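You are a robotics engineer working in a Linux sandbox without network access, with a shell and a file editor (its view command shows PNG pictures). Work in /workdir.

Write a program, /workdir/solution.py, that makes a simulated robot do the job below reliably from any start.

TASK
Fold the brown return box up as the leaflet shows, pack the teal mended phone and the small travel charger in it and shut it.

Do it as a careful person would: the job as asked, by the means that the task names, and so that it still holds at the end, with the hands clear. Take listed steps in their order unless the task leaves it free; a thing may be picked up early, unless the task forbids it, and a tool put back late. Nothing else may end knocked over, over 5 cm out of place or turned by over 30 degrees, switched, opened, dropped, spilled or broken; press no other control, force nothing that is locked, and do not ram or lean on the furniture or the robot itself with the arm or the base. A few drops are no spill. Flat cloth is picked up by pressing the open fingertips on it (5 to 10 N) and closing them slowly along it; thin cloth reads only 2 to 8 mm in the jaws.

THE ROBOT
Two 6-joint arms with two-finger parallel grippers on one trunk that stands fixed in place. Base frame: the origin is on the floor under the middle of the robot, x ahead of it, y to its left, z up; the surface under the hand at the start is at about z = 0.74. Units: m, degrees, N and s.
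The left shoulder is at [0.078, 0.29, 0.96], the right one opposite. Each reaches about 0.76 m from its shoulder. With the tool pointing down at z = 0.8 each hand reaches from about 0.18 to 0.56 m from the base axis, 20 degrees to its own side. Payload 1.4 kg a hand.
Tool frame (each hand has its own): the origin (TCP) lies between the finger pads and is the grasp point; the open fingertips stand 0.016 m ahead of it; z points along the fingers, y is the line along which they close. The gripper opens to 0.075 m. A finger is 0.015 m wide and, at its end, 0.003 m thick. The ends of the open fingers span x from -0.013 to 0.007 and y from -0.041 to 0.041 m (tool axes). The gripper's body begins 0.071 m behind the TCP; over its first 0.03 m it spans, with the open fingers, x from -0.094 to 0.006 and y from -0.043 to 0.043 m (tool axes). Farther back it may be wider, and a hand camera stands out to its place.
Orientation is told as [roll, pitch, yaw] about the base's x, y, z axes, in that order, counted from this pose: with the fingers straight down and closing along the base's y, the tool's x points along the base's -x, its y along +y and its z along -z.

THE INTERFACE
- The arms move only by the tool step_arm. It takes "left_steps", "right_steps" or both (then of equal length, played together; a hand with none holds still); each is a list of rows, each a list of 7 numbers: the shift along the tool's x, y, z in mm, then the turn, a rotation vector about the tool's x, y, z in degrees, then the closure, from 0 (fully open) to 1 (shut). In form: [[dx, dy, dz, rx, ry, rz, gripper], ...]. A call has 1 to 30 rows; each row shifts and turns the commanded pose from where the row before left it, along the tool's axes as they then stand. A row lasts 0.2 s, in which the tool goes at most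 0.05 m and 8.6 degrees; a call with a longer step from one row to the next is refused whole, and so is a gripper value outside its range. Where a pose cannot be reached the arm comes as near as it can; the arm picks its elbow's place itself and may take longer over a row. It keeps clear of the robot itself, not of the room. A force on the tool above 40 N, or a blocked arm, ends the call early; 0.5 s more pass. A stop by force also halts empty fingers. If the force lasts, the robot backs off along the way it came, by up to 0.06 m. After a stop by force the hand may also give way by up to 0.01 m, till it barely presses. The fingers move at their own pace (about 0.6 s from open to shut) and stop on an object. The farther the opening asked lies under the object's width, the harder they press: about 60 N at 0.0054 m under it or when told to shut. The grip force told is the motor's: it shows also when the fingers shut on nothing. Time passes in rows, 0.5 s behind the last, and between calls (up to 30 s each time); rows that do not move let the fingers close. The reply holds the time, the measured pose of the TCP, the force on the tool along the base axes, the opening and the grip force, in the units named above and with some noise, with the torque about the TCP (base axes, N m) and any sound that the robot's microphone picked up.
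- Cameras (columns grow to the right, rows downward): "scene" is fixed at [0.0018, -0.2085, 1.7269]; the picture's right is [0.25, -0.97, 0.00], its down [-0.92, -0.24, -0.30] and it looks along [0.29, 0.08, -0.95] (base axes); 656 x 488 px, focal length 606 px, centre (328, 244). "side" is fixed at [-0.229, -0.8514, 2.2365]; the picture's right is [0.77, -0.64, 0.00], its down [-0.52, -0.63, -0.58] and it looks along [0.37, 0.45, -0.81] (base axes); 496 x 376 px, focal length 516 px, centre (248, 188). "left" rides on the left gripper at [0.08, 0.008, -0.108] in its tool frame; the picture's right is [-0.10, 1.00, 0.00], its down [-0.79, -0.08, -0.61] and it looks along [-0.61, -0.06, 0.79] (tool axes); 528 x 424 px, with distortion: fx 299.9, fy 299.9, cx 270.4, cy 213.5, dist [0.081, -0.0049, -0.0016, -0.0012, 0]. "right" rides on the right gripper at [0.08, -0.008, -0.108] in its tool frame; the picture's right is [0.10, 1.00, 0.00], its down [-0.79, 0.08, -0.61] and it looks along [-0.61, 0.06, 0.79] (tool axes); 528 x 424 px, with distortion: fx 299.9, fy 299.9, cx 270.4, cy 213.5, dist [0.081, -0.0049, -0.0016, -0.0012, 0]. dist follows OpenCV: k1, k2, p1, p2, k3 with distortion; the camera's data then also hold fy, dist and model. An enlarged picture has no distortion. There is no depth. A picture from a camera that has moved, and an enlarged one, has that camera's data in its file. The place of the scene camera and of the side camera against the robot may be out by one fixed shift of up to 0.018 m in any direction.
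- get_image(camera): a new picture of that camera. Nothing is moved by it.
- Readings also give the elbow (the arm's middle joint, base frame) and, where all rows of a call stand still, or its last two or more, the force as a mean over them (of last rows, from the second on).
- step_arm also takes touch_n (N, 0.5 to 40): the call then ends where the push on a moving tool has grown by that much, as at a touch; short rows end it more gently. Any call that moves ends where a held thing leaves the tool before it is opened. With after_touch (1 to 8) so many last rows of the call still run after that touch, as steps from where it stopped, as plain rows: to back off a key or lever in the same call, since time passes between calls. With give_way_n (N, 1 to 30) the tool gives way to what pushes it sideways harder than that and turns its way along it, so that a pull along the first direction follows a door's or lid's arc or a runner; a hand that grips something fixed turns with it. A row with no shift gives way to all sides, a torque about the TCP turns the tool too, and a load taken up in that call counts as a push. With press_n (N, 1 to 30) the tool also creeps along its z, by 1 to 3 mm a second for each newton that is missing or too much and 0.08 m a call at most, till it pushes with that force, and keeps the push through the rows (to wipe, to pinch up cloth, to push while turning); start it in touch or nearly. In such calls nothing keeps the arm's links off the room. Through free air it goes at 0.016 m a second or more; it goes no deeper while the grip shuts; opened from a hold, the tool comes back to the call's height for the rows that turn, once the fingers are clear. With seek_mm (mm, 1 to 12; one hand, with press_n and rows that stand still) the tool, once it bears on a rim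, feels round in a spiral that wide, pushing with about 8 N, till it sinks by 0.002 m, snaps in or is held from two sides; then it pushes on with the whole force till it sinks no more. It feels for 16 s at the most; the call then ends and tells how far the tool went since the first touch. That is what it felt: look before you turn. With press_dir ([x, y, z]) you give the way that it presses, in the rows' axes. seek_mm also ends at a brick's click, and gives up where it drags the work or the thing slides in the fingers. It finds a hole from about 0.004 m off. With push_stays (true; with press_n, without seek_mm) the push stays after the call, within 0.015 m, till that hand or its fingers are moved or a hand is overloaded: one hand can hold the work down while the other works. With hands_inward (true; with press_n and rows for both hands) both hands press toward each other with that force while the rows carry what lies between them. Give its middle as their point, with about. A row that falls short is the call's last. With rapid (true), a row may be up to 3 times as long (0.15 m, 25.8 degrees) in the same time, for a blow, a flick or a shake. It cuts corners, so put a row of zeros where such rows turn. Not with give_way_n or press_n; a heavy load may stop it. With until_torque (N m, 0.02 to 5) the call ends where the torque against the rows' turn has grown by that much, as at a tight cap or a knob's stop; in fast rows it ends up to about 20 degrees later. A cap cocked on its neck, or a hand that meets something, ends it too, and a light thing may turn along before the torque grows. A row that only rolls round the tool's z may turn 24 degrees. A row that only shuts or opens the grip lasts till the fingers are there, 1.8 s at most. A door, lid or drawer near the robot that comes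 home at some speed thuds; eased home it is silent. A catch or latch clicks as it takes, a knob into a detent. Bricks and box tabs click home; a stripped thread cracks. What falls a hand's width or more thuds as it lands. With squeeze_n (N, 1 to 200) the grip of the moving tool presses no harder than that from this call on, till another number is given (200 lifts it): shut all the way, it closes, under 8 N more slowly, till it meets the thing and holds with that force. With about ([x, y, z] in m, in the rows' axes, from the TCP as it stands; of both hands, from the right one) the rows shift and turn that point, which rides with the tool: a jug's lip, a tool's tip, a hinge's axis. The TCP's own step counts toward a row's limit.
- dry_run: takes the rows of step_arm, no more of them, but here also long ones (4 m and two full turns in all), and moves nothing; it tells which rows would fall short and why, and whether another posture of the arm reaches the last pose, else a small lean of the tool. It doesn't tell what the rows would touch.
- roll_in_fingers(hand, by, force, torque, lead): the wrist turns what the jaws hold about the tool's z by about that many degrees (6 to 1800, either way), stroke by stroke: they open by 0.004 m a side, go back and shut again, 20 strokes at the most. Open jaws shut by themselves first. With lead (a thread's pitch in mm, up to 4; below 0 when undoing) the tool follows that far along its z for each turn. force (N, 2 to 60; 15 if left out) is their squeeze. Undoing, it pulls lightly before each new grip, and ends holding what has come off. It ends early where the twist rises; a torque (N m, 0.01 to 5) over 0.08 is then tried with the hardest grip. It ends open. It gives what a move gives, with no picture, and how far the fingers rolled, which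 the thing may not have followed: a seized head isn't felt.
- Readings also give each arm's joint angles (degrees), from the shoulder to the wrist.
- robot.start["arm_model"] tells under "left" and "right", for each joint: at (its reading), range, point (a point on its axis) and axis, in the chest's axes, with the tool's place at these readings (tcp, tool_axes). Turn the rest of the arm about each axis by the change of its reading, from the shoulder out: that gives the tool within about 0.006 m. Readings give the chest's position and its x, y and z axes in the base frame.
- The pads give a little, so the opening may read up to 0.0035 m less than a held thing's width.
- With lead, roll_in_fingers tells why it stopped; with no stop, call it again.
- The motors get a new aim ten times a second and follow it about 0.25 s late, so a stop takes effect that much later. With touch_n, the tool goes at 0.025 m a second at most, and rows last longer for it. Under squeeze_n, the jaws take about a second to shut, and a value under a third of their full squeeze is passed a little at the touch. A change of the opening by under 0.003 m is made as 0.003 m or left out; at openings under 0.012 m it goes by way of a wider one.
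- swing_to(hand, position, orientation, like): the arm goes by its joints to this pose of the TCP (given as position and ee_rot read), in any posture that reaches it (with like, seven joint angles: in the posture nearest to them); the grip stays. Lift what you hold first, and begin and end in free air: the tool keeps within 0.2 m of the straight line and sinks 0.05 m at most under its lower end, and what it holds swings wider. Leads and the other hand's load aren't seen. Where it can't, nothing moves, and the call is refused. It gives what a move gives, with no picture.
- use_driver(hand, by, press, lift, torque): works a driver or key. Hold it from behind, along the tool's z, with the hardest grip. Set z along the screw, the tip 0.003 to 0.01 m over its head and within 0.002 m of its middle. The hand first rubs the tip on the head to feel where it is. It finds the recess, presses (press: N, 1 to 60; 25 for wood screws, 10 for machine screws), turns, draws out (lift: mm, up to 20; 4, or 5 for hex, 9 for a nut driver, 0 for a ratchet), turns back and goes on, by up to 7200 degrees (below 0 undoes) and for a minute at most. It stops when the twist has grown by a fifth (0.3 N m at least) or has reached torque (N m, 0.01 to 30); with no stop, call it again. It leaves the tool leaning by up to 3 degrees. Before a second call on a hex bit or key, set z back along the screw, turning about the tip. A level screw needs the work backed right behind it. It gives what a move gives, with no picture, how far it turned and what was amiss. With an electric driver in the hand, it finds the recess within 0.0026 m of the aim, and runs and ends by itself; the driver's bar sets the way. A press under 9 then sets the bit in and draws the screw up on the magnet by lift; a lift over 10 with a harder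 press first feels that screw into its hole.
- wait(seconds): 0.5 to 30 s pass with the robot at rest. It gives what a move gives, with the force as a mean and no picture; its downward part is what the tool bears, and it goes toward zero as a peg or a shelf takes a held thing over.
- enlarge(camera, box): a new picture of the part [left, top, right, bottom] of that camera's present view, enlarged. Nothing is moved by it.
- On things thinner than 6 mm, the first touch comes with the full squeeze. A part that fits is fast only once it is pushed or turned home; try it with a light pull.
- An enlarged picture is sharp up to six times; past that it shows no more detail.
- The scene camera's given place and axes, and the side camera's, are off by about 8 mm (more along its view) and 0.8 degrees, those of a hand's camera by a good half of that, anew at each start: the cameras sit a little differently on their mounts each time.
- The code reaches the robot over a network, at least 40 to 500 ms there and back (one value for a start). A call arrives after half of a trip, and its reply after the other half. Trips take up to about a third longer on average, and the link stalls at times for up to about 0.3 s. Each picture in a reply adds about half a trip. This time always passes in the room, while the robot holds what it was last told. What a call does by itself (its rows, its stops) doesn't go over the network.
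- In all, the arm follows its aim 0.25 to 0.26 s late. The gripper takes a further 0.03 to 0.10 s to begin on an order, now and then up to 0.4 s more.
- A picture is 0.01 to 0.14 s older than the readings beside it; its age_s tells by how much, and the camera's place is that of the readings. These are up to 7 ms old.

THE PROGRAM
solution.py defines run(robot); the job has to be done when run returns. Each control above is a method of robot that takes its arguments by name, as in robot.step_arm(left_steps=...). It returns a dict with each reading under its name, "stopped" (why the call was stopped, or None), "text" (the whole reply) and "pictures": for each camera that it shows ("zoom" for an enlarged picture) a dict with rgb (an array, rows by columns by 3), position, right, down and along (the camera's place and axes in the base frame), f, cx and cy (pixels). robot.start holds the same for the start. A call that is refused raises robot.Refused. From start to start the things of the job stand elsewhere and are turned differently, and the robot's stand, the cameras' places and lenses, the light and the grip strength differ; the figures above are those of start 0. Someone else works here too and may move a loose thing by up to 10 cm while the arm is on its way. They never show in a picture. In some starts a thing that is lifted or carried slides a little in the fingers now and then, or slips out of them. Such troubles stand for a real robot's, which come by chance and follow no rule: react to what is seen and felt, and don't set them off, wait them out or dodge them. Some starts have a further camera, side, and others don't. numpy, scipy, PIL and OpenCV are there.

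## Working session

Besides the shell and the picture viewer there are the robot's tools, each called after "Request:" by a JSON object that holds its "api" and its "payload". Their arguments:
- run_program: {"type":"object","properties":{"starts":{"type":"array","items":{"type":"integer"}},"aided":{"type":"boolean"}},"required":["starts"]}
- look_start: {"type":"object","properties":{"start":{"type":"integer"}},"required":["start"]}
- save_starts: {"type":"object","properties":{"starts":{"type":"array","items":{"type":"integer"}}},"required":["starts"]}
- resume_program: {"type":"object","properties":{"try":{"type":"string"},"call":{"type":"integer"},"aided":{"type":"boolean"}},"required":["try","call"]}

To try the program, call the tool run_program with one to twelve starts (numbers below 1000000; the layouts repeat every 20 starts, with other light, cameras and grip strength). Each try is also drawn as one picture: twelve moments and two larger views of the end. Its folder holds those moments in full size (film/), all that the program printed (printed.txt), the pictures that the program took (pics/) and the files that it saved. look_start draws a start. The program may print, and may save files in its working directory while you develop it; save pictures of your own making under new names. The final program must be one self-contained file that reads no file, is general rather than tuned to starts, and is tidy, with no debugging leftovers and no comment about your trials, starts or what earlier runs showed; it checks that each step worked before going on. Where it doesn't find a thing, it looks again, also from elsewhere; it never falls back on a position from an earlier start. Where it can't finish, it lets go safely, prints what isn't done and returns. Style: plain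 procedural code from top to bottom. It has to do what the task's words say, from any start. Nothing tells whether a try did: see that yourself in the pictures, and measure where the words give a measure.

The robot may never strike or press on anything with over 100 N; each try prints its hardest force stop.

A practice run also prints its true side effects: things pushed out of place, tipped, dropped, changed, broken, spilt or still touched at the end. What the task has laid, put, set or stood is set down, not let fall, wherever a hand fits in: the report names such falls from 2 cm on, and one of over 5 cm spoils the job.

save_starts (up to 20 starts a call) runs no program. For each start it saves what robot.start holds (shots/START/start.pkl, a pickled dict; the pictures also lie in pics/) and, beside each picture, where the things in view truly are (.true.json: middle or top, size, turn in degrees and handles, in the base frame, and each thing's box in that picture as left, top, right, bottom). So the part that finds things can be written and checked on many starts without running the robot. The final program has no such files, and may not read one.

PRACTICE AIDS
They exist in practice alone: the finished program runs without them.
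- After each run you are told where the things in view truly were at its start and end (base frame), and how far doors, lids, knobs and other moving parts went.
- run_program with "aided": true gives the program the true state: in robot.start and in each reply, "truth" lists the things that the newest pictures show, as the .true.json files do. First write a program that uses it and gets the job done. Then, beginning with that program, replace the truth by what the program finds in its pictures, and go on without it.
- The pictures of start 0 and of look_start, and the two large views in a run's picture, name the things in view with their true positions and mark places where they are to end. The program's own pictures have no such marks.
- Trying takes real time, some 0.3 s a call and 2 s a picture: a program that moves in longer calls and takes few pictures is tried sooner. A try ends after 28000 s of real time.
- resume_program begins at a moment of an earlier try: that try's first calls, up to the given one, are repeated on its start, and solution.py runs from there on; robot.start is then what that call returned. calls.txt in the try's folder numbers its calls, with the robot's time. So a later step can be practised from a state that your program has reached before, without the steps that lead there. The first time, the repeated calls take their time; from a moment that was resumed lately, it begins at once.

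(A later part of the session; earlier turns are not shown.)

```bash
cd /workdir && cat src/c_box.py src/d_move.py src/f_fold.py
```

```text
# ---------------------------------------------------------------- the folding box

# Each panel's parent, the middle of its crease (mm) and the way in which it lies from there.
CREASES = {"front": ("base", (0, -61.6), (0, -1)), "top": ("front", (0, -100.7), (0, -1)), "inner": ("top", (0, -107.7), (0, -1)),
           "back": ("base", (0, 61.6), (0, 1)), "lid": ("back", (0, 100.5), (0, 1)), "flap": ("lid", (0, 213.6), (0, 1))}
SIDES = {"left": -1, "right": 1}
for side, s in SIDES.items():
    CREASES[side + " side"] = ("base", (s * 81.5, 0), (s, 0))
    CREASES[side + " front ear"] = (side + " side", (s * 101.9, -58.1), (0, -1))
    CREASES[side + " back ear"] = (side + " side", (s * 101.9, 58.1), (0, 1))
    CREASES[side + " wing"] = ("lid", (s * 77, 160), (s, 0))


def flat_crease(name):
    _, middle, way = CREASES[name]
    return frame(rz(np.arctan2(way[1], way[0])), (middle[0] / 1000, middle[1] / 1000, 0))


def placed(name, box=None, angles=None):
    """The move that takes a panel from the flat blank's axes to where it is in the room."""
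    box, angles = S["box"] if box is None else box, S["angles"] if angles is None else angles
    if name == "base":
        return box
    return crease(name, box, angles) @ frame(ry(-angles[name] * DEG)) @ inv(flat_crease(name))


def crease(name, box=None, angles=None):
    """A crease's frame: x where its panel would lie unfolded, y along it, z toward the inside of the box."""
    return placed(CREASES[name][0], box, angles) @ flat_crease(name)


def spot(u, v, z=0.0):
    return carry(S["box"], np.array([u, v, z]) / 1000)


def heading(v):
    return np.arctan2(v[1], v[0]) / DEG


# ---------------------------------------------------------------- ways of touching

def finger_corners(depth):
    """Corners of the shut fingers, from their end back to this depth (m)."""
    return np.vstack([corners((-6 - 0.9 * d, 6), (-2.3 - 0.18 * d, 2.3 + 0.18 * d), (-d,)) for d in (0, depth * 1000)])


def touching(R, point, way, depth=0.0):
    """The pose in which the shut fingers, coming along this way, just reach the plane through the point."""
    return frame(R, point - way * ((finger_corners(depth) @ R.T @ way).max() - 0.0007))


def drawn_back(T, distance):
    return T @ frame(p=(0, 0, -distance))


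def least_slack(hand, poses):
    return min(slack(hand, T) for T in poses)


def best_of(hand, plans, enough=6):
    """The first of these lists of poses that keeps the joints well off their ends, else the one that comes nearest."""
    plans = list(plans)
    slacks = [min(least_slack(hand, poses), enough) for poses in plans]
    if max(slacks) < -1:
        raise GiveUp(f"the {hand} hand cannot reach its work")
    return plans[int(np.argmax(slacks))]


def travel(hand, *stations, grip=None):
    """Go through free air; the wrist turns joint by joint, so that it stays within its range."""
    poses, last = [], tip(hand)
    for T in stations:
        a, b = joints_for(hand, last), joints_for(hand, T)
        n = int(max(np.abs(b - a).max() / (7 * DEG), norm(T[:3, 3] - last[:3, 3]) / 0.035)) + 1
        for t in np.arange(1, n + 1) / n:
            P = true_tip(hand, a + t * (b - a))
            poses.append(shifted(P, UP * max(0, last[2, 3] + t * (T[2, 3] - last[2, 3]) - P[2, 3])))
        last = T
    follow(hand, poses, grip=grip)


def above(T, height):
    return shifted(T, UP * max(0, BOARD_Z + height - T[2, 3]))


def come_to(hand, T, grip, height=0.09, within=0.0015):
    """Rise, cross over and come down on T."""
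    go(hand, above(tip(hand), height))
    travel(hand, above(T, height), grip=grip)
    go(hand, T, pace=0.02, within=within)


def withdraw(hand, grip=None):
    go(hand, above(tip(hand), 0.12))
    travel(hand, park(hand), grip=grip)


def pin(hand, point, leans, force=18):
    """Hold the card down at this point with the shut fingers."""
    poses = best_of(hand, ([shifted(touching(R, point, -UP), UP * z) for z in (0.008, 0, 0.07)] for R in leans))
    come_to(hand, poses[0], 1.0, 0.07, 0.002)
    forces = np.r_[0, 0, 0, np.linspace(2, force, 6)]
    way = [between(poses[0], poses[1], min(1, (i + 1) / 3)) for i in range(len(forces))]
    follow(hand, way, [[(-UP * f, None)] for f in forces], rest=2)


def unpin(hand):
    T = tip(hand)
    ease_off(hand, [shifted(T, UP * z) for z in (0.001, 0.001, 0.002, 0.003)])
    go(hand, shifted(T, UP * 0.02), pace=0.01)


def arc(H, R, angles, radii, along=0.0, depth=0.0):
    """Poses of the shut fingers against a panel's outer face as it turns about the crease H, and the face's normals."""
    poses, normals = [], []
    for angle, radius in zip(angles, np.broadcast_to(radii, len(angles))):
        P = H @ frame(ry(-angle * DEG))
        poses.append(touching(R, carry(P, (radius, along, -CARD / 2)), P[:3, 2], depth))
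        normals.append(P[:3, 2])
    return poses, normals


def leans_of(hand, way, tilts):
    """Tool axes that lean toward this heading with the fingers closing that way, or turned a little from it."""
    return [leaning(way + off, tilt, way + off + (90 if hand == "left" else -90))
            for tilt in tilts for off in (0, -15, 15, -28)]


# ---------------------------------------------------------------- the steps of the leaflet

def slide_path(start, end, about):
    """Box poses from one to the other, turning about a point of the box."""
    turn = wrap(yaw_of(end) - yaw_of(start))
    a, b = carry(start, about), carry(end, about)
    n = int(max(abs(turn) / (4 * DEG), norm(b - a) / 0.008)) + 1
    return [frame(rz(yaw_of(start) + t * turn), a + t * (b - a)) @ frame(p=-np.asarray(about)) for t in np.linspace(0, 1, n + 1)]


def side_at_edge():
    return "left" if S["box"][1, 0] < 0 else "right"


def first_station():
    """Where the flat blank lies along the board's left edge with one side jutting over it."""
    lid_away = (S["edge"][:3, 0] @ S["box"][:3, 1]) > 0
    return station(-90, 0.37, 0.094) if lid_away else station(90, 0.4, 0.094)


def drag_by_slot(goal):
    """Put one fingertip into a slot and draw the flat blank along by it."""
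    width, play = 0.05, 8.5 * DEG
    inward = -np.sign(goal[:3, 0] @ S["edge"][:3, 1])
    before = goal @ frame(p=(-inward * 0.03, 0, 0))
    way = slide_path(S["box"], before, (0, 0.04, 0))
    share = np.r_[np.linspace(0, 1, len(way)), np.ones(6)]
    way += [between(before, goal, t) for t in np.linspace(0, 1, 7)[1:]]

    def plan(slot, camera, roll):
        R = tool((0, np.sin(roll), -np.cos(roll)), (camera, 0, 0))
        hold = frame(R, np.sign(roll) * np.array([0, np.cos(roll), np.sin(roll)]) * (width / 2 + 0.0012))
        seek = [(-0.049, 0.006)] + [(-0.049, z) for z in (0.003, 0.0005, -0.001)] + [(v, -0.002) for v in np.arange(-0.0505, -0.061, -0.0015)]
        seek += [(-0.058, -0.0035), (-0.0556, -0.004)]
        return [S["box"] @ frame(p=(slot, v, z)) @ hold for v, z in seek] + [
            B @ frame(rz(-inward * play * t), (slot + inward * 0.0123 * t, -0.0556, -0.004)) @ hold for B, t in zip(way, share)]

    poses = best_of("left", (plan(inward * s * 0.045, camera, roll * DEG) for roll in (8, -8, 15, -15, 22, -22) for s in (1, -1) for camera in (1, -1)))
    come_to("left", poses[0], closure(width), within=0.001)
    follow("left", poses[1:], rest=2)
    go("left", above(tip("left"), 0.03), pace=0.008)
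    withdraw("left")


def fold_up(hand, name, R, along=0.0):
    """From under its edge, turn a side up and well past upright, since it springs back."""
    angles = np.r_[np.arange(10, 147, 4), 146]
    H = crease(name)
    poses, normals = arc(H, R, angles, 0.0305, along)
    pushes = [[(n * 5 - H[:3, 0] * np.interp(a, (20, 50), (1.5, 0)), None)] for a, n in zip(angles, normals)]
    track(hand, poses, pushes)
    peek(name + " peak", hand)
    ease_off(hand, poses[-5:15:-1])
    go(hand, drawn_back(tip(hand), 0.05), pace=0.008)
    peek("done", hand)


def raise_first_side():
    name = side_at_edge() + " side"
    H = crease(name)
    out = heading(H[:3, 0])
    pin("right", carry(H, (-0.07, 0, CARD / 2)), leans_of("right", out + 180, (40, 48, 55)))
    R = leaning(out, 50, out + 90)
    table = [touching(R, carry(H, (r, 0, -CARD / 2 - 0.006)), -UP) for r in (0.054, 0.048, 0.042, 0.037, 0.033, 0.031)]
    come_to("left", shifted(table[0], UP * 0.004), 1.0)
    follow("left", [shifted(table[0], UP * 0.001)] + table, [[(-UP * 0.5 - H[:3, 0] * f, None)] for f in (0, 0, 0.5, 1, 1, 2, 2)], rest=1)
    peek("under", "left")
    fold_up("left", name, R)
    unpin("right")
    for hand in HANDS:
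        withdraw(hand)


def side_holds(name, along):
    """Ways for the left hand to hold a standing side by its faces, in the box's axes."""
    point = carry(placed(name, np.eye(4)), (np.sign(CREASES[name][2][0]) * 0.1035, along, 0))
    for lean in (max(S["angles"][name], 72), 84):
        for camera in (1, -1):
            yield frame(tool(-(flat_crease(name) @ frame(ry(-lean * DEG)))[:3, 0], (0, camera, 0)), point)


def slide_box(goal, holds, width=0.03):
    """Take the box by a standing wall and slide it toward the goal, as far as one hold allows."""
    way = slide_path(S["box"], goal, (0, 0, 0))
    best = (0, None)
    for hold in holds:
        slacks = np.minimum.accumulate([slack("left", T) for T in [drawn_back(way[0] @ hold, 0.04)] + [B @ hold for B in way]])
        count = (slacks[1:] > 3).sum()
        if count > best[0]:
            best = (count, hold)
    if best[0] < 2:
        raise GiveUp("the left hand cannot take hold of the box")
    poses = [B @ best[1] for B in way[:best[0]]]
    come_to("left", drawn_back(poses[0], 0.035), closure(width))
    go("left", poses[0], pace=0.012, within=0.0015)
    set_grip("left", 1.0, rows=5, squeeze_n=25)
    follow("left", poses[1:], rest=2)
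    set_grip("left", closure(width - 0.005), rows=3, squeeze_n=200)
    go("left", drawn_back(tip("left"), 0.04), pace=0.012)
    withdraw("left")


def bring_box(goal, within=0.008, turn=4):
    for _ in range(5):
        off = inv(goal) @ S["box"]
        if norm(off[:2, 3]) < within and abs(yaw_of(off)) < turn * DEG:
            return
        slide_box(goal, [hold for side in SIDES if S["angles"][side + " side"] > 45 for hold in side_holds(side + " side", 0.0)])
        observe("slid")


def station(yaw, x, inside):
    """A pose of the box by the board's left edge: its turn from the edge, its x, and how far in its middle lies."""
    return shifted(S["edge"] @ frame(rz(yaw * DEG), (x - 0.4, -inside, 0)), UP * CARD / 2)


def tip_up(point, R):
    """Press what juts over the board's edge down to the table, so that the blank's other end rises."""
    T = touching(R, point, -UP)
    come_to("left", shifted(T, UP * 0.005), 1.0)
    follow("left", [shifted(T, -UP * z) for z in (-0.002, 0, 0.002, 0.004, 0.006, 0.007)], [[(-UP * f, None)] for f in (0, 0, 1, 2, 3, 4)], rest=2)


def slip_under(name, R, radius):
    """With the panel's edge held up, bring the right hand's fingertips under it and set them on the board."""
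    H = crease(name)
    way = [touching(R, carry(H, (r, 0, -CARD / 2 + z)), -UP) for r, z in ((radius + 0.03, 0.004), (radius, 0.003), (radius, -0.001))]
    come_to("right", way[0], 1.0)
    go("right", way[1], pace=0.006)
    follow("right", [way[2]] * 2, [[(-UP * f, None)] for f in (2, 4)], rest=1)


def raise_second_side():
    first = side_at_edge() + " side"
    name = "left side" if first == "right side" else "right side"
    H = crease(name)
    out = heading(H[:3, 0])
    tip_up(carry(crease(first), (-0.009, 0, CARD / 2)), leaning(out + 180, 5, out - 90))
    peek("tipped", "left")
    R = leaning(out, 50, out - 90)
    slip_under(name, R, 0.031)
    peek("under", "right")
    unpin("left")
    pin("left", carry(H, (-0.075, 0, CARD / 2)), leans_of("left", out + 180, (25, 35)))
    peek("pinned", "left", "right")
    fold_up("right", name, R)
    unpin("left")
    for hand in HANDS:
        withdraw(hand)


def fold_ear(side, end):
    """Sweep an ear round into the box, well past its place."""
    name = f"{side} {end} ear"
    angles = np.r_[np.arange(min(S['angles'][name], 40) - 16, 167, 6), 167, 167, 167]
    out, back = crease(side + " side")[:3, 0], S["box"][:3, 1]

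    def plan(lean, turn):
        R = rot(np.cross(UP, out) * lean * DEG) @ leaning(heading(back), 20, heading(back) + turn)
        poses, normals = [], []
        for angle in angles:
            H = crease(name, angles={**S["angles"], side + " side": np.interp(angle, (0, 40), (S["angles"][side + " side"], max(82, S["angles"][side + " side"])))})
            sense = np.sign(H[2, 1])
            pose, normal = arc(H, R, [angle], 0.032, sense * 0.001, 0.015)
            poses, normals = poses + pose, normals + normal
        S["normals"] = normals
        return poses

    poses = best_of("left", (plan(lean, turn) for lean in (10, 0, -8) for turn in (0, 20)))
    come_to("left", poses[0], 1.0, 0.075)
    pushes = [[(n * np.interp(a, (-5, 15), (0, 1.5)), None)] for a, n in zip(angles, S["normals"])]
    track("left", poses, pushes, most=3)
    peek(name + " peak", "left")
    ease_off("left", poses[-4:-22:-1])
    go("left", above(tip("left"), 0.06), pace=0.01)


def fold_ears():
    out = heading(-S["box"][:3, 1])
    for end, v in (("back", -30), ("front", -125)):
        pin("right", spot(0, v, 1.4), leans_of("right", out, (48, 55)), 20)
        for side in SIDES:
            fold_ear(side, end)
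            peek("done", "left")
        unpin("right")
    for hand in HANDS:
        withdraw(hand)


def far_side():
    return "right side" if S["box"][0, 0] > 0 else "left side"


def side_hold(name, angle, lean=35, along=0.027):
    """The left hand's pose when it holds a side at this angle, leaning toward the lid."""
    P = crease(name) @ frame(ry(-angle * DEG))
    back = S["box"][:3, 1]
    fingers = -P[:3, 0] * np.cos(lean * DEG) - back * np.sin(lean * DEG)
    return frame(tool(fingers, back), P[:3, 3] + P[:3, 0] * 0.019 + back * along)


def hold_upright(name, leans):
    """Take a side between the left hand's fingers and hold it upright."""
    angles = np.linspace(max(S["angles"][name], 74), 91, 5)
    poses = best_of("left", ([drawn_back(side_hold(name, angles[0], lean), 0.04)] + [side_hold(name, a, lean) for a in angles] for lean in leans))
    come_to("left", poses[0], closure(0.03))
    go("left", poses[1], pace=0.012, within=0.0015)
    set_grip("left", 1.0, rows=5, squeeze_n=40)
    follow("left", poses[2:], rest=2)
    settle("left")
    S["held"] = poses[-1]


def let_go():
    """Take the load off the left hand, open it and draw it back."""
    ease_off("left", [tip("left")] * 3)
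    set_grip("left", closure(0.026))
    go("left", drawn_back(tip("left"), 0.045), pace=0.012)


def on_inner_wall(front, top, inner, radius):
    """A point (v, z in mm) of the inner wall at these crease angles, and the normal of the wall's inner face."""
    angles = np.cumsum([front, top, inner]) * DEG
    point = np.array([-61.6, 0]) + np.array([39.1, 7, radius]) @ np.c_[-np.cos(angles), np.sin(angles)]
    return point, np.array([np.sin(angles[2]), np.cos(angles[2])])


def at_front(point, lean, offset=0.0):
    """The right hand's pose, leaning outward, with the spot between its fingertips offset (mm) from this point."""
    out = heading(-S["box"][:3, 1])
    R = rot(np.cross(UP, toward(out)) * lean * DEG) @ leaning(out - 90, S["aside"], out - 90)
    across = S["box"][:3, :3] @ (0, np.cos(lean * DEG), np.sin(lean * DEG))
    return frame(R, spot(-30 * np.sign(S["box"][0, 0]), *point) + across * offset / 1000)


def in_section(vector):
    return S["box"][:3, :3] @ (0, *vector)


def lift_by_side(pitch):
    """With the left hand on a side, tilt the box so that its front (pitch below 0) or its lid comes off the board."""
    pivot = frame(S["box"][:3, :3], spot(0, -150 * np.sign(pitch)))
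    go("left", pivot @ frame(rx(pitch * DEG)) @ inv(pivot) @ S["held"], pace=0.005, within=0.002)


def bear_down(force=12):
    way = line(tip("left"), S["held"], 0.005)
    follow("left", way + way[-1:] * 4, [[(-UP * f, None)] for f in np.r_[np.zeros(len(way)), np.arange(1, 5) * force / 4]], rest=1)


def astride(keys, counts):
    """The right hand's way with its inner fingertip on the inner wall and the other outside the front wall. Each key holds
    the three crease angles, the tip's radius (mm), the hand's lean and opening (mm), and its push inward and upward."""
    rows = np.vstack([keys[:1]] + [np.linspace(a, b, n + 1)[1:] for a, b, n in zip(keys, keys[1:], counts)])
    poses = []
    for *state, radius, lean, width, _, _ in rows:
        point, normal = on_inner_wall(*state, radius)
        poses.append(at_front(point - normal * 2.2, lean, -width / 2 - 1))
    return poses, [[(in_section(row[6:]), None)] for row in rows], [closure(row[5] / 1000) for row in rows]


def raise_front():
    """Push the front wall up against the held side's edge, and bend its top in over the ears."""
    S["aside"] = 15
    while S["aside"] < 30 and slack("right", at_front((-53, 20), 0)) < 18:
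        S["aside"] += 7.5
    lift_by_side(-5)
    low = 2 + 5 * np.sin(S["aside"] * DEG)
    come_to("right", at_front((-170, low + 2), 52), 1.0)
    go("right", at_front((-130, low), 52), pace=0.006)
    peek("under", "right")
    bear_down()
    poses, pushes, grips = astride([(8, 0, 0, 22, 52, 0, 1, 2), (48, 0, 0, 19, 50, 0, 2.5, 2), (80, 3, 3, 18, 42, 44, 3, 0.5),
                                    (91, 10, 8, 17, 36, 44, 5, -1), (91, 58, 10, 18, 14, 44, 3, -8)], (9, 8, 3, 9))
    track("right", poses, pushes, grips=grips, most=4)
    ckpt("level")


def close_front():
    poses, pushes, grips = astride([(91, 58, 10, 18, 14, 44, 3, -8), (91, 88, 14, 21, 10, 44, 1, -11)], (6,))
    track("right", poses[1:], pushes[1:], grips=grips[1:], most=4)
    ease_off("left", [tip("left")] * 2)
    go("left", shifted(tip("left"), -unit(S["box"][:3, 0] * np.sign(S["box"][0, 0])) * 0.012), pace=0.01)
    go("left", drawn_back(tip("left"), 0.06))
    trace("right", poses[-1])
    ckpt("capped")
    poses, pushes, grips = astride([(91, 88, 14, 21, 10, 44, 1, -11), (90, 92, 45, 23, 3, 44, -1, -10)], (9,))
    track("right", poses[1:], pushes[1:], grips=grips[1:], most=4, behind=0.005)
    ckpt("sloped")
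    poses, pushes, grips = astride([(90, 92, 45, 23, 3, 44, -1, -10), (90, 92, 48, 23, 2, 24, 0, -8)], (4,))
    follow("right", poses, pushes, grip=grips, rest=2)
    trace("right", poses[-1])
    T = at_front((-58.1, 16), 0)
    for g in (0.018, 0.014, 0.0):
        follow("right", [T] * 3, [[(-UP * 6, None)]] * 3, grip=closure(g), rest=2, squeeze_n=200)
        trace("right", T)
    ckpt("squeezed")


def push_side(name, along=0.044):
    """Push a side upright from outside with the left hand's shut fingers."""
    H = crease(name)
    back = heading(S["box"][:3, 1])
    sense = np.sign(H[:3, 1] @ S["box"][:3, 1])
    angles = np.r_[np.arange(50, 93, 6), 92, 92]
    poses = best_of("left", (arc(H, leaning(back, lean, camera), angles, 0.029, sense * along, 0.012)[0]
                             for lean in (44, 36) for camera in (back, back + 20, back + 45)))
    aside = S["box"][:3, 1] * 0.03
    go("left", above(shifted(tip("left"), aside), 0.075))
    travel("left", above(shifted(poses[0], aside), 0.075), grip=1.0)
    go("left", above(poses[0], 0.05), poses[0], pace=0.02, within=0.003)
    follow("left", poses, [[(-H[:3, 0] * np.interp(a, (65, 80, 92), (0, 4, 3)), None)] for a in angles], rest=2)
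```

```bash
cd /workdir && cat src/g_lid.py src/dev.py src/e_cal.py src/x.py
```

```text
def take_front(point=(-58.1, 20)):
    """Take the finished front wall between the right hand's fingers."""
    hold = at_front(point, 0)
    come_to("right", hold, closure(0.034))
    set_grip("right", 1.0, rows=5, squeeze_n=30)
    return inv(S["box"]) @ hold


def release_front():
    ease_off("right", [tip("right")] * 2)
    set_grip("right", closure(0.03), squeeze_n=200)
    withdraw("right")


def raise_back(hold):
    """Tilt the tray so that the left hand gets under the lid's end, and swing the back wall upright with the lid on it."""
    pivot = S["box"] @ frame(p=(0, -0.063, 0))
    go("right", pivot @ frame(rx(6 * DEG)) @ inv(pivot) @ S["box"] @ hold, pace=0.004, within=0.002)
    peek("tilted", "right")
    H = crease("back")
    out = heading(H[:3, 0])
    R = leaning(out, 52, out + 90)
    come_to("left", touching(R, carry(H, (0.205, 0, 0.001)), -UP), 1.0)
    poses, normals = arc(H, R, np.r_[np.arange(2, 105, 3), 104], np.r_[np.linspace(0.172, 0.14, 20), [0.14] * 16])
    go("left", poses[0], pace=0.008)
    follow("right", [S["box"] @ hold] * 3, [[(-UP * 4, None)]] * 3)
    peek("under", "left")
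    follow("left", poses[1:], rest=2)
    peek("back up", "left", "right")
    follow("left", poses[:11:-1])
    go("left", drawn_back(tip("left"), 0.06))


def crease_flat(name, along, radius):
    """Rock the box onto its lid, so that a wing or the flap comes down on the left hand's fingertips, and fold that flat."""
    back = S["angles"]["back"]
    H = crease(name, angles={**S["angles"], "back": 0, "lid": 0})
    along *= np.sign(H[:3, 1] @ S["box"][:3, 1]) if "wing" in name else 1
    angles = np.r_[np.arange(10, 179, 6), 178, 178]
    rear = heading(S["box"][:3, 1])
    outward = np.round(wrap((heading(H[:3, 0]) - rear) * DEG) / (90 * DEG))

    def plan(R):
        under = touching(R, carry(H, (radius - 0.001, along, -CARD / 2)), -UP)
        return [drawn_back(under, 0.04), under] + arc(H, R, angles, radius, along)[0]

    start, under, *poses = best_of("left", (plan(leaning(rear + outward * off, 55, rear + outward * off + camera))
                                            for off in (25, 15, 8, 0) for camera in (90, 65)))
    normals = arc(H, np.eye(3), angles, radius)[1]
    come_to("left", start, 1.0, within=0.004)
    go("left", under, pace=0.012, within=0.0015)
    front = heading(-S["box"][:3, 1])
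    lean = leaning(front, 30, front - 90)
    rock = []
    for angle in np.linspace(back + 10, 0, 16):
        P = crease("back") @ frame(ry(-angle * DEG))
        rock.append(touching(lean, carry(P, (0.094, 0, CARD / 2)), -P[:3, 2]))
    come_to("right", rock[0], 1.0, 0.12)
    forces = np.r_[np.zeros(len(rock) - 3), np.linspace(1, 20, 8)]
    follow("right", rock + rock[-1:] * 5, [[(-UP * f, None)] for f in forces], rest=2)
    peek("rocked", "left", "right")
    track("left", poses, [[(n * 5, None)] for n in normals])
    peek(name + " peak", "left")
    ease_off("left", poses[-5:10:-1])
    go("left", drawn_back(tip("left"), 0.06), pace=0.01)
    unpin("right")
    follow("right", rock[-5::-1])


def rock_back():
    """Ease the tray down onto the board again, with the right hand astride its front wall."""
    hinge = S["box"] @ frame(p=(0, 0.0616, 0))
    poses = [hinge @ frame(rx(-tilt * DEG)) @ inv(hinge) @ at_front((-58.1, 24), 0) for tilt in np.linspace(S["angles"]["back"], 0, 12)]


# ---------------------------------------------------------------- development only
import pickle, time, os
np.set_printoptions(suppress=True, precision=1, linewidth=200)


class Counted:
    def __init__(self, robot, n=0):
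        self.robot, self.n, self.start, self.Refused, self.last = robot, n, robot.start, robot.Refused, robot.start

    def __getattr__(self, name):
        def call(**kw):
            self.n += 1
            self.last = getattr(self.robot, name)(**kw)
            return self.last
        return call


def ckpt(name):
    pickle.dump(({k: v for k, v in S.items() if k != "robot"}, S["robot"].n), open(f"ck_{name}.pkl", "wb"))
    print(f"== ckpt {name} call {S['robot'].n} t={S['reply']['time_s']}")


def restore(robot, path):
    state, n = pickle.load(open(path, "rb"))
    S.clear(); S.update(state); S["robot"] = Counted(robot, n)


def truth():
    return {t["name"].replace("brown return box", "").strip() or "box": t for t in S["robot"].last.get("truth", [])}


def tell(label="", *hands):
    t = truth()
    s = label
    for k, v in t.items():
        if "now" in v and "peak" not in label and "angles" in S: S["angles"][short(k)] = v["now"]
    for h in hands:
        s += f" {h[0]}tip {carry(inv(S['box']), tip(h)[:3, 3]) * 1000} w {S[h]['width'] * 1000:.1f} F {np.array(S['reply'][h + '_wrist_force'])}"
    if "box" in t: s += f" box {t['box']['centre']} {t['box']['yaw']} tilt {t['box']['tilt']}"
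    s += " | " + ", ".join(f"{short(k).replace('left ', 'L').replace('right ', 'R')} {v['now']:.0f}" for k, v in t.items() if "now" in v and abs(v["now"]) > 0.9)
    snd = {k: v for k, v in S["reply"].items() if "sound" in k or "hear" in k}
    print(s, snd or "")


def keep(name, picture):
    pickle.dump((picture, truth(), {k: S[k] for k in ("box", "angles", "gauge") if k in S}), open(f"p_{name}.pkl", "wb"))
    cv2.imwrite(f"p_{name}.png", picture["rgb"][..., ::-1])


def snap(name, r=0.15, c=None):
    c = S["box"][:3, 3] if c is None else c
    keep(name, look_closely(c + corners((-r * 700, r * 700), (-r * 700, r * 700), (0, 40))))


def short(k):
    return {"front wall": "front", "wall top": "top", "inner wall": "inner", "back wall": "back", "lid flap": "flap"}.get(k, k.replace("lid wing", "wing"))


def cheat(name=None):
    """Follow the box by the truth (aided runs only)."""
    p = look_closely(spot(0, 30) + corners((-190, 190), (-190, 190), (0, 40)))
    t = truth()
    if "box" in t:
        T = lying(*t["box"]["centre"][:2], t["box"]["yaw"] * DEG)
        if "gauge" not in S: S["gauge"] = S["box"] @ inv(T)
        S["box"] = S["gauge"] @ T
    for k, v in t.items():
        if "now" in v: S["angles"][short(k)] = v["now"]
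    if name:
        keep(name, p); tell(name)


def peek(label, *hands):
    p = look(hands[0])
    t = truth()
    keep(f"{S['robot'].n}_" + label.replace(" ", "_"), p)
    tell(label, *hands)


def closure(width):
    return float(np.clip(1 - width / 0.075, 0, 1))


observe = cheat


def inbox_(p):
    return carry(inv(S["box"]), p) * 1000


def trace(hand, T):
    snd = S["reply"].get("text", "")
    snd = [l for l in snd.splitlines() if "sound" in l or "click" in l or "thud" in l or "hear" in l]
    if snd: print(snd)
    p = look(S["trace"] if S["trace"] in HANDS else hand)
    keep(f"{S['robot'].n}_tr", p)
    t = truth()
    print(f"w{S[hand]['width'] * 1000:.0f}", inbox_(tip(hand)[:3, 3]), inbox_(tip(hand)[:3, 3]) - inbox_(T[:3, 3]), "F", inbox_(np.array(S["reply"][hand + "_wrist_force"]) / 1000 + S["box"][:3, 3]),
          ", ".join(f"{short(k).replace('left ', 'L').replace('right ', 'R')} {v['now']:.0f}" for k, v in t.items() if "now" in v and abs(v["now"]) > 2.9 and any(w in k for w in S.get("watch", [""]))))


def model_force(hand):
    q = S[hand]["q"]; T = true_tip(hand, q)
    J = np.array([np.r_[(true_tip(hand, q + e * 1e-5) - T)[:3, 3], rotvec(true_tip(hand, q + e * 1e-5)[:3, :3] @ T[:3, :3].T)] for e in np.eye(6)]) / 1e-5
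    return inbox_(np.linalg.solve(J, STIFFNESS * (S[hand]["aim"] - q))[:3] / 1000 + S["box"][:3, 3])


def extra():
    return [l for l in S["reply"]["text"].splitlines() if not l.startswith(("left", "right", "chest", "time"))]


def survey(hand, plan):
    middle = carry(S["box"], (0, 0.02, 0))
    heading = np.arctan2(*(middle - ARM_FOOT[hand])[1::-1])
    for i, (pitch, roll, turn, distance) in enumerate(plan):
        for extra in range(0, 40, 5):
            R = rz(heading) @ ry(-(pitch + extra) * DEG) @ rx(roll * DEG) @ POINT_DOWN @ rz(turn * DEG)
            T = viewpoint(hand, middle, R, distance)
            if slack(hand, T) > 3: break
        else:
            continue
        a = S[hand]["aim"]; b = joints_for(hand, T)
        n = int(np.abs(b - a).max() / (6 * DEG)) + 1
        send({hand: list(np.linspace(a, b, n + 1)[1:]) + [b] * 2})
        p = look(hand)
        ok = use_view(p)
        if not ok: print(hand, i, extra, "no fit")
        if i == 0: calibrate()


def startup(robot):
    begin(Counted(robot))
    for hand in HANDS:
        swing(hand, park(hand))
    S["scene"] = look("scene")
    score, S["box"] = search_blank(S["scene"])
    print("blank", score, S["box"][:3, 3] * 1000, yaw_of(S["box"]) / DEG)
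    S.update(spells=[S["box"]], scene_views=[], errors=np.zeros(42))
    print(use_view(look_closely(carry(S["box"], np.c_[OUTLINE * 1.1, 0 * OUTLINE[:, 0]]))))
    calibrate()
    plan = [(5, 0, 0, .36), (0, 0, 60, .3), (25, 25, 50, .26), (30, 0, 0, .2), (25, -25, -50, .26), (0, 0, -60, .28), (0, 0, 0, .22)]
    for hand in HANDS:
        survey(hand, plan)
        go(hand, shifted(tip(hand), UP * .08), park(hand))
    t = time.process_time()
    r = calibrate()
    S["calibrated"] = True
    print("cal", time.process_time() - t, np.sqrt((r ** 2).mean()), np.abs(r).max(), [len(S[h]["apexes"]) for h in HANDS], S["box"][:3, 3] * 1000, yaw_of(S["box"]) / DEG)
    ckpt("cal")


def run(robot):
    restore(robot, "/workdir/runs/058_start6/ck_back.pkl")
    S["trace"] = "left"; S["watch"] = ["wing", "flap"]
    crease_flat("right wing", 0.010, 0.021)
    ckpt("rwing")
    S["trace"] = None
    crease_flat("flap", 0.0, 0.023)
    ckpt("flap")
    S["trace"] = "left"; S["watch"] = ["left lid wing"]
    crease_flat("left wing", 0.010, 0.021)
    for hand in HANDS: withdraw(hand)
    cheat("lwing")
    ckpt("lwing")
```

```bash
cd /workdir && cat src/b_see.py
```

```text
# ---------------------------------------------------------------- the blank (mm; u to its right, v toward the lid)

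HALF_OUTLINE = [
    (27.5, -145.3), (30.5, -148.3), (60.5, -148.3), (63, -145.3), (75.8, -145.3), (78.7, -107.7), (79, -102),
    (83.3, -102), (83.3, -68), (82, -62), (82.5, -59), (84.8, -59), (84.8, -109.3), (109.3, -109.3), (119, -89.5),
    (119, -59), (121, -59), (121, 59), (119, 59), (119, 85), (109, 105), (85, 105), (85, 59), (82, 59), (82, 102),
    (78.3, 102), (78.3, 107.3), (83.5, 108.2), (88.3, 111.3), (96.3, 119.5), (102.5, 129), (108.4, 141),
    (108.4, 195.5), (78.3, 208), (78.3, 215), (72.3, 215.5), (60.5, 245.3)]
OUTLINE = np.array(HALF_OUTLINE + [(-u, v) for u, v in HALF_OUTLINE[::-1]]) / 1000


def edge_samples(polygon, step, shortest):
    """Points along a polygon's longer edges, with the outward normals."""
    turn = np.sign(cv2.contourArea(polygon.astype(np.float32), True))
    points, normals = [], []
    for a, b in zip(polygon, np.roll(polygon, -1, 0)):
        length = norm(b - a)
        if length >= shortest:
            n = max(1, int((length - 0.003) / step))
            for t in (np.arange(n) + 0.5) / n:
                points.append(a + (b - a) * (0.0015 + t * (length - 0.003)) / length)
                normals.append(turn * np.array([b[1] - a[1], a[0] - b[0]]) / length)
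    return np.array(points), np.array(normals)


def lying(x, y, yaw):
    return frame(rz(yaw), (x, y, BOARD_Z + CARD / 2))


# ---------------------------------------------------------------- cameras

def camera_frame(picture):
    u, _, v = np.linalg.svd(np.stack([picture["right"], picture["down"], picture["along"]], 1))
    return frame(u @ v, picture["position"])


def pixels(picture, X):
    """Where points given in the camera's own axes fall in the picture."""
    depth = np.maximum(X[..., 2], 1e-3)
    x, y = X[..., 0] / depth, X[..., 1] / depth
    if picture.get("dist") is not None:
        k1, k2, p1, p2, k3 = picture["dist"]
        r2 = np.minimum(x * x + y * y, 4)
        k = 1 + r2 * (k1 + r2 * (k2 + r2 * k3))
        x, y = x * k + 2 * p1 * x * y + p2 * (r2 + 2 * x * x), y * k + p1 * (r2 + 2 * y * y) + 2 * p2 * x * y
    return np.stack([picture["cx"] + picture["f"] * x, picture["cy"] + picture.get("fy", picture["f"]) * y], -1)


def project(picture, X):
    return pixels(picture, carry(inv(picture["pose"]), X))


def hand_camera(hand, q, side, fix=None):
    fix = S[hand]["fix"] if fix is None else fix
    return true_tip(hand, q, side, fix) @ S[hand]["mount"] @ nudge(fix[12:18])


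def look(camera):
    picture = dict(S["robot"].get_image(camera=camera)["pictures"][camera])
    if camera in HANDS:
        picture.update(hand=camera, q=S[camera]["q"], side=play_side(camera), width=S[camera]["width"])
        picture["pose"] = hand_camera(camera, picture["q"], picture["side"])
    else:
        picture["pose"] = camera_frame(picture) @ nudge(S.get("scene_fix", np.zeros(6)))
    picture["hidden"] = robot_mask(picture)
    return picture


def look_closely(points):
    """An enlarged part of the scene camera's view that holds these points."""
    view = S["scene"]
    spots = project(view, points)
    middle, half = (spots.max(0) + spots.min(0)) / 2, (spots.max(0) - spots.min(0)) / 2 + 8
    size = np.array(view["rgb"].shape[1::-1])
    half = size * np.clip((half / size).max(), 1 / 12, 0.5)
    middle = np.clip(middle, half, size - half)
    box = [int(v) for v in (*(middle - half), *(middle + half))]
    picture = dict(S["robot"].enlarge(camera="scene", box=box)["pictures"]["zoom"])
    picture["pose"] = camera_frame(picture) @ nudge(S.get("scene_fix", np.zeros(6)))
    picture["hidden"] = robot_mask(picture)
    return picture


def corners(xs, ys, zs):
    return np.array([(x, y, z) for x in xs for y in ys for z in zs]) / 1000


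def hand_shapes(width):
    """Convex pieces of a gripper, in the axes of its fingertips."""
    shapes = []
    for s in (-1, 1):
        half = width * 500
        cuts = [corners((back, 7), (s * half, s * (half + thick)), (-depth,))
                for depth, back, thick in ((0, -6, 2.5), (29, -32, 8), (52, -55, 18), (77, -98, 28), (90, -98, 28))]
        shapes += [np.vstack(pair) for pair in zip(cuts, cuts[1:])]
    return shapes + [corners((-98, 10), (-48 - width * 100, 48 + width * 100), (-82, -112))]


def arm_shapes(hand):
    """Convex pieces of a whole arm as it stands, in the base frame."""
    T = tip(hand)
    shapes = [carry(T, s) for s in hand_shapes(S[hand]["width"])]
    shapes += [carry(T, corners((-80, -8), (-36, 36), (-110, -165))), carry(T, corners((-20, 80), (-2, 18), (-117, -133))),
               carry(T, corners((72, 112), (-20, 24), (-106, -146)))]
    joints = links(hand, S[hand]["q"])[:4]
    ball = np.vstack([corners((-577, 577), (-577, 577), (-577, 577)), np.eye(3), -np.eye(3)])
    for a, b, radius in zip(joints, joints[1:], (0.06, 0.055, 0.065)):
        shapes.append(np.vstack([a + ball * radius, b + ball * radius]))
    return shapes


def robot_mask(picture):
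    """The part of a picture that the robot may cover."""
    mask = np.zeros(picture["rgb"].shape[:2], np.uint8)
    for hand in HANDS:
        shapes = arm_shapes(hand)
        for shape in shapes[:9] if picture.get("hand") == hand else shapes:
            X = carry(inv(picture["pose"]), shape)
            if (X[:, 2] > 0.01).sum() > 2:
                spots = np.clip(pixels(picture, X[X[:, 2] > 0.01]), -5000, 5000)
                cv2.fillConvexPoly(mask, cv2.convexHull(spots.astype(np.int32)), 1)
    grow = 9 if S.get("calibrated") else 31
    return cv2.dilate(mask, np.ones((grow, grow), np.uint8)) > 0


def sample(image, spots):
    spots = spots.astype(np.float32)
    return cv2.remap(image, spots[..., 0], spots[..., 1], cv2.INTER_LINEAR, borderValue=(np.nan,) * 3)


def brownness(picture):
    rgb = cv2.GaussianBlur(picture["rgb"].astype(np.float32), (0, 0), 0.7)
    return rgb[..., 0] - rgb[..., 2]


def steepest_fall(image, spots, normals, reach):
    """How far along each normal the image falls most steeply, and by how much."""
    steps = np.arange(-reach - 1, reach + 1.01, 0.5)
    profile = sample(image, spots[:, None] + steps[None, :, None] * normals[:, None])
    fall = profile[:, :-4] - profile[:, 4:]
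    seen = np.isfinite(fall[:, fall.shape[1] // 2])
    fall = np.nan_to_num(fall)
    i, k = np.arange(len(fall)), np.clip(fall.argmax(1), 1, fall.shape[1] - 2)
    a, b, c = fall[i, k - 1], fall[i, k], fall[i, k + 1]
    return steps[2:-2][k] + 0.5 * np.clip(0.5 * (a - c) / np.minimum(a - 2 * b + c, -1e-6), -1, 1), b * seen


def from_above(picture, image, xs, ys, z):
    """The image as a map of the plane at height z: rows along x, columns along y."""
    x, y = np.meshgrid(xs, ys, indexing="ij")
    X = carry(inv(picture["pose"]), np.stack([x, y, np.full_like(x, z)], -1))
    spots = pixels(picture, X)
    spots[X[..., 2] < 0.02] = -9
    return sample(image, spots)


def warmth(picture):
    rgb = cv2.GaussianBlur(picture["rgb"].astype(np.float32), (0, 0), 0.8)
    return (rgb[..., 0] - rgb[..., 2]) / (rgb[..., 0] + rgb[..., 2] + 10)


def search_blank(picture):
    """The best match of the blank's outline on the table, and how clearly it stands out."""
    cell, half = 0.005, 56
    xs, ys = np.arange(-0.1, 1.0, cell), np.arange(-0.5, 0.75, cell)
    image = warmth(picture)
    image[picture["hidden"]] = np.nan
    view = from_above(picture, image, xs, ys, BOARD_Z + CARD)
    known = np.isfinite(view).astype(np.float32)
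    view = np.nan_to_num(view)
    best = (-1, None)
    for yaw in np.arange(0, 360, 5) * DEG:
        inside = np.zeros((2 * half + 1,) * 2, np.uint8)
        cv2.fillPoly(inside, [np.int32(((OUTLINE @ rz(yaw)[:2, :2].T)[:, ::-1] / cell + half) * 16)], 1, shift=4)
        around = cv2.dilate(inside, np.ones((9, 9), np.uint8)) - inside
        rim = inside - cv2.erode(inside, np.ones((9, 9), np.uint8))
        means = []
        for part in (rim, around):
            part = (part / part.sum()).astype(np.float32)
            share = cv2.matchTemplate(known, part, cv2.TM_CCORR)
            means.append(cv2.matchTemplate(view, part, cv2.TM_CCORR) / np.maximum(share, 0.01))
        score = (means[0] - means[1]) * np.sqrt(np.clip(share, 0, 1)) * (share > 0.4)
        i, j = np.unravel_index(score.argmax(), score.shape)
        if score[i, j] > best[0]:
            best = (score[i, j], lying(xs[i + half], ys[j + half], yaw))
    return best


def fit_blank(picture, guess, reaches=(30, 20, 10, 5, 3, 3)):
    """The flat blank's pose in the camera's axes, by its outline, with the weight that it deserves."""
    points, normals = edge_samples(OUTLINE, 0.003, 0.008)
    keep = (np.abs(np.abs(points[:, 0]) - 0.0835) > 0.0035) | (np.abs(points[:, 1]) > 0.11)
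    points, normals = points[keep], np.c_[normals[keep], np.zeros(keep.sum())]
    image = brownness(picture)
    image[picture["hidden"]] = np.nan
    first = pose = inv(picture["pose"]) @ guess
    for reach in reaches:
        facing = ((inv(pose)[:2, 3] - points) * normals[:, :2]).sum(1) > 0
        X = np.c_[points, np.where(facing, -CARD / 2, CARD / 2)]
        spots = pixels(picture, carry(pose, X))
        along = pixels(picture, carry(pose, X + np.cross(UP, normals) * 0.001)) - spots
        across = along[:, ::-1] * (1, -1) / np.maximum(np.linalg.norm(along, axis=1), 1e-9)[:, None]
        across *= np.sign((across * (pixels(picture, carry(pose, X + normals * 0.001)) - spots)).sum(1))[:, None]
        offset, fall = steepest_fall(image, spots, across, reach)
        good = (fall > 8) & (carry(pose, X)[:, 2] > 0.02)
        if good.sum() < 40:
            return None
        X, across, found = X[good], across[good], (spots + offset[:, None] * across)[good]
        for _ in range(4):
            misses = [((pixels(picture, carry(pose @ nudge(x), X)) - found) * across).sum(1)
                      for x in np.vstack([np.zeros(6), np.eye(6) * 1e-5])]
            miss, J = misses[0], (np.array(misses[1:]) - misses[0]).T / 1e-5
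            weight = 1 / (1 + (miss / max(0.5, reach / 6)) ** 2) ** (2 if reach < 8 else 1)
            H = J.T @ (J * weight[:, None])
            prior = np.diag([1e3, 1e3, 1e3, 1e3, 1e3, 1e2]) * reach ** 2
            moved = inv(first) @ pose
            pull = prior @ np.r_[moved[:3, 3], rotvec(moved[:3, :3])]
            pose = pose @ nudge(-np.linalg.solve(H + prior, J.T @ (weight * miss) + pull))
    close = np.abs(miss) < 1
    if close.sum() < 50 or close.mean() < 0.7:
        return None
    return pose, np.linalg.inv(H + np.eye(6))


def find_edge(picture):
    """The board's left edge, as a frame on it whose y points off the board; None where it doesn't show."""
    image = np.log(cv2.GaussianBlur(picture["rgb"].astype(np.float32).sum(2), (0, 0), 0.7) + 10)
    image[picture["hidden"]] = np.nan
    xs, ys = np.arange(0.15, 0.9, 0.004), np.arange(-0.1, 0.6, 0.001)
    view = from_above(picture, image, xs, ys, BOARD_Z)
    blank = np.zeros(view.shape, np.uint8)
    spots = carry(S["box"], np.c_[OUTLINE, 0 * OUTLINE[:, 0]])
    cv2.fillPoly(blank, [np.int32((spots[:, 1::-1] - (ys[0], xs[0])) / (0.001, 0.004))], 1)
    view[cv2.dilate(blank, np.ones((9, 33), np.uint8)) > 0] = np.nan
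    rise = np.nan_to_num(np.roll(view, -3, 1) - np.roll(view, 3, 1))
    board = np.nanmedian(view[38:90, :int((S["box"][1, 3] - ys[0]) * 1000)])
    step = np.nan_to_num(np.roll(view, -20, 1) - np.roll(view, 20, 1))
    dark = np.maximum(np.roll(view, 20, 1), np.roll(view, 40, 1)) < board + 0.25
    rise = np.clip(rise, 0, None) * ((step > 0.2) & dark)
    rows, best = np.arange(len(xs)), (0, None)
    for slope in np.arange(-0.3, 0.3, 0.004):
        columns = np.arange(170, 530)[:, None] + np.int32(np.round(slope * (xs - 0.4) * 1000))
        score = np.minimum(rise[rows, np.clip(columns, 8, len(ys) - 9)], 0.4).sum(1)
        if score.max() > best[0]:
            best = (score.max(), np.clip(columns[score.argmax()], 8, len(ys) - 9))
    if best[0] < 5:
        return None
    near = rise[rows[:, None], best[1][:, None] + np.arange(-7, 8)] ** 2
    strength = near.max(1)
    good = strength > 0.4 * np.percentile(strength[strength > 0.02], 70)
    found = ys[best[1]] + near @ np.arange(-7, 8) / np.maximum(near.sum(1), 1e-9) / 1000
    dx, dy, x, y = cv2.fitLine(np.float32(np.c_[xs, found][good] * 1000), cv2.DIST_WELSCH, 1.0, 0.01, 0.001).ravel()
    return frame(rz(np.arctan(dy / dx)), (0.4, (y + (400 - x) * dy / dx) / 1000, BOARD_Z))


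def find_apexes(picture):
    """The corners of the two open fingertips, where they show against something bright."""
    image = cv2.GaussianBlur(picture["rgb"][..., 0].astype(np.float32), (0, 0), 0.7)
    found = []
    for s in (-1, 1):
        T = inv(S[picture["hand"]]["mount"])
        guess = pixels(picture, carry(T, np.array([APEX * (1, s, 1), APEX * (1, s, 1) + (0, s * 0.0044, -0.024)])))
        x, y = guess[0].astype(int)
        patch = image[y - 50:y + 60, x - 45:x + 45]
        low, high = np.percentile(patch, [4, 60])
        dark = (patch < (low + high) / 2).astype(np.uint8)
        count, labels = cv2.connectedComponents(cv2.morphologyEx(dark, cv2.MORPH_OPEN, np.ones((4, 4), np.uint8)))
        finger = labels == np.bincount(labels[-1], minlength=count + 1)[1:].argmax() + 1
        rows, columns = np.nonzero(finger)
        if high < 2 * low or not len(rows) or not 10 < rows.min() < 90 or finger[rows.min() + 6].sum() > 22:
            return None
        top = np.array([columns[rows <= rows.min() + 1].mean() + x - 45, rows.min() + y - 50.0])
        down = unit(guess[1] - guess[0])
        out = s * np.array([down[1], -down[0]])
        edge = top + np.arange(7, 26)[:, None] * down
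        offset, fall = steepest_fall(-image, edge, np.tile(out, (len(edge), 1)), 6)
        slope, side = np.polyfit(np.arange(7, 26), offset, 1)
        end, fall_end = steepest_fall(-image, top + (side - np.arange(2, 4.1))[:, None] * out, np.tile(-down, (3, 1)), 4)
        if min(fall.min(), fall_end.min()) < 0.2 * (high - low) or abs(slope) > 0.15:
            return None
        found.append(top + side * out - end.mean() * down)
    return np.array(found)


# ---------------------------------------------------------------- calibration

APEX = np.array([0.005, 0.0406, -0.0003])      # outer corner of an open fingertip on the camera's side
# Per arm: joint zeros, shift and tilt of its foot, shift and turn of its camera on the mount.
FIX_GUESS = np.r_[np.zeros(10), -1.0 * DEG, np.zeros(7)]
FIX_SPREAD = np.r_[np.array([1, 1, 1, 3, 3, 3]) * DEG, [0.005] * 3, np.array([0.2, 0.3, 0.05]) * DEG,
                   [0.006] * 3, [0.4 * DEG] * 3]
SCENE_SPREAD = np.r_[[0.012] * 3, [0.8 * DEG] * 3]
VIEW_NOISE = np.diag(np.r_[[0.0005] * 3, [0.1 * DEG] * 3] ** 2)


def use_view(picture, reaches=(30, 20, 10, 5, 3, 3)):
    """Add a picture of the flat blank to what the calibration goes by."""
    fit = fit_blank(picture, S["box"], reaches)
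    if fit is None:
        return False
    hand = picture.get("hand")
    view = dict(seen=fit[0], weight=np.linalg.cholesky(np.linalg.inv(fit[1] + VIEW_NOISE)).T, spell=len(S["spells"]) - 1)
    if hand:
        S[hand]["views"].append(dict(view, q=picture["q"], side=picture["side"]))
        apexes = find_apexes(picture) if picture["width"] > 0.074 else None
        if apexes is not None:
            S[hand]["apexes"].append(apexes)
            S[hand]["lens"] = {k: picture[k] for k in ("f", "fy", "cx", "cy", "dist") if k in picture}
    else:
        S["scene_views"].append(dict(view, pose=camera_frame(picture)))
    return True


def calibrate():
    """Find the errors of both arms and of the cameras, and the blank's places, that explain all views best."""
    def unpack(x):
        fixes = {hand: FIX_GUESS + FIX_SPREAD * x[18 * i:18 * i + 18] for i, hand in enumerate(HANDS)}
        return fixes, SCENE_SPREAD * x[36:42], [lying(*p) for p in x[42:].reshape(-1, 3) * 0.01]

    def misfit(view, camera, box):
        D = inv(view["seen"]) @ inv(camera) @ box
        return view["weight"] @ np.r_[D[:3, 3], cv2.Rodrigues(D[:3, :3])[0].ravel()]

    def misfits(x):
        fixes, scene, boxes = unpack(x)
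        out = [misfit(v, v["pose"] @ nudge(scene), boxes[v["spell"]]) for v in S["scene_views"]]
        for hand in HANDS:
            out += [misfit(v, hand_camera(hand, v["q"], v["side"], fixes[hand]), boxes[v["spell"]]) for v in S[hand]["views"]]
            if S[hand]["apexes"]:
                X = carry(inv(S[hand]["mount"] @ nudge(fixes[hand][12:])), [APEX * (1, -1, 1), APEX])
                out.append((pixels(S[hand]["lens"], X) - np.median(S[hand]["apexes"], 0)).ravel() / 0.4)
        return np.concatenate(out + [x[:42]])

    start = np.r_[S["errors"], np.ravel([(*T[:2, 3], yaw_of(T)) for T in S["spells"]]) * 100]
    result = least_squares(misfits, start, loss="soft_l1", f_scale=2.0, xtol=1e-5, ftol=1e-4, max_nfev=25)
    fixes, S["scene_fix"], S["spells"] = unpack(result.x)
    S["errors"], S["box"] = result.x[:42], S["spells"][-1]
    S["scene"]["pose"] = camera_frame(S["scene"]) @ nudge(S["scene_fix"])
    for hand in HANDS:
        S[hand]["fix"] = fixes[hand]
    return result.fun


def viewpoint(hand, target, R, distance):
    """The fingertips' pose from which the hand camera has the target just ahead of the fingers."""
    return frame(R, target - R @ (S[hand]["mount"][:3, 3] + distance * unit([-0.38, 0, 0.92])))


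def park(hand):
    return frame(tool(-UP, [-1, 0, 0]), (0.22, 0.46 if hand == "left" else -0.46, 0.96))
```

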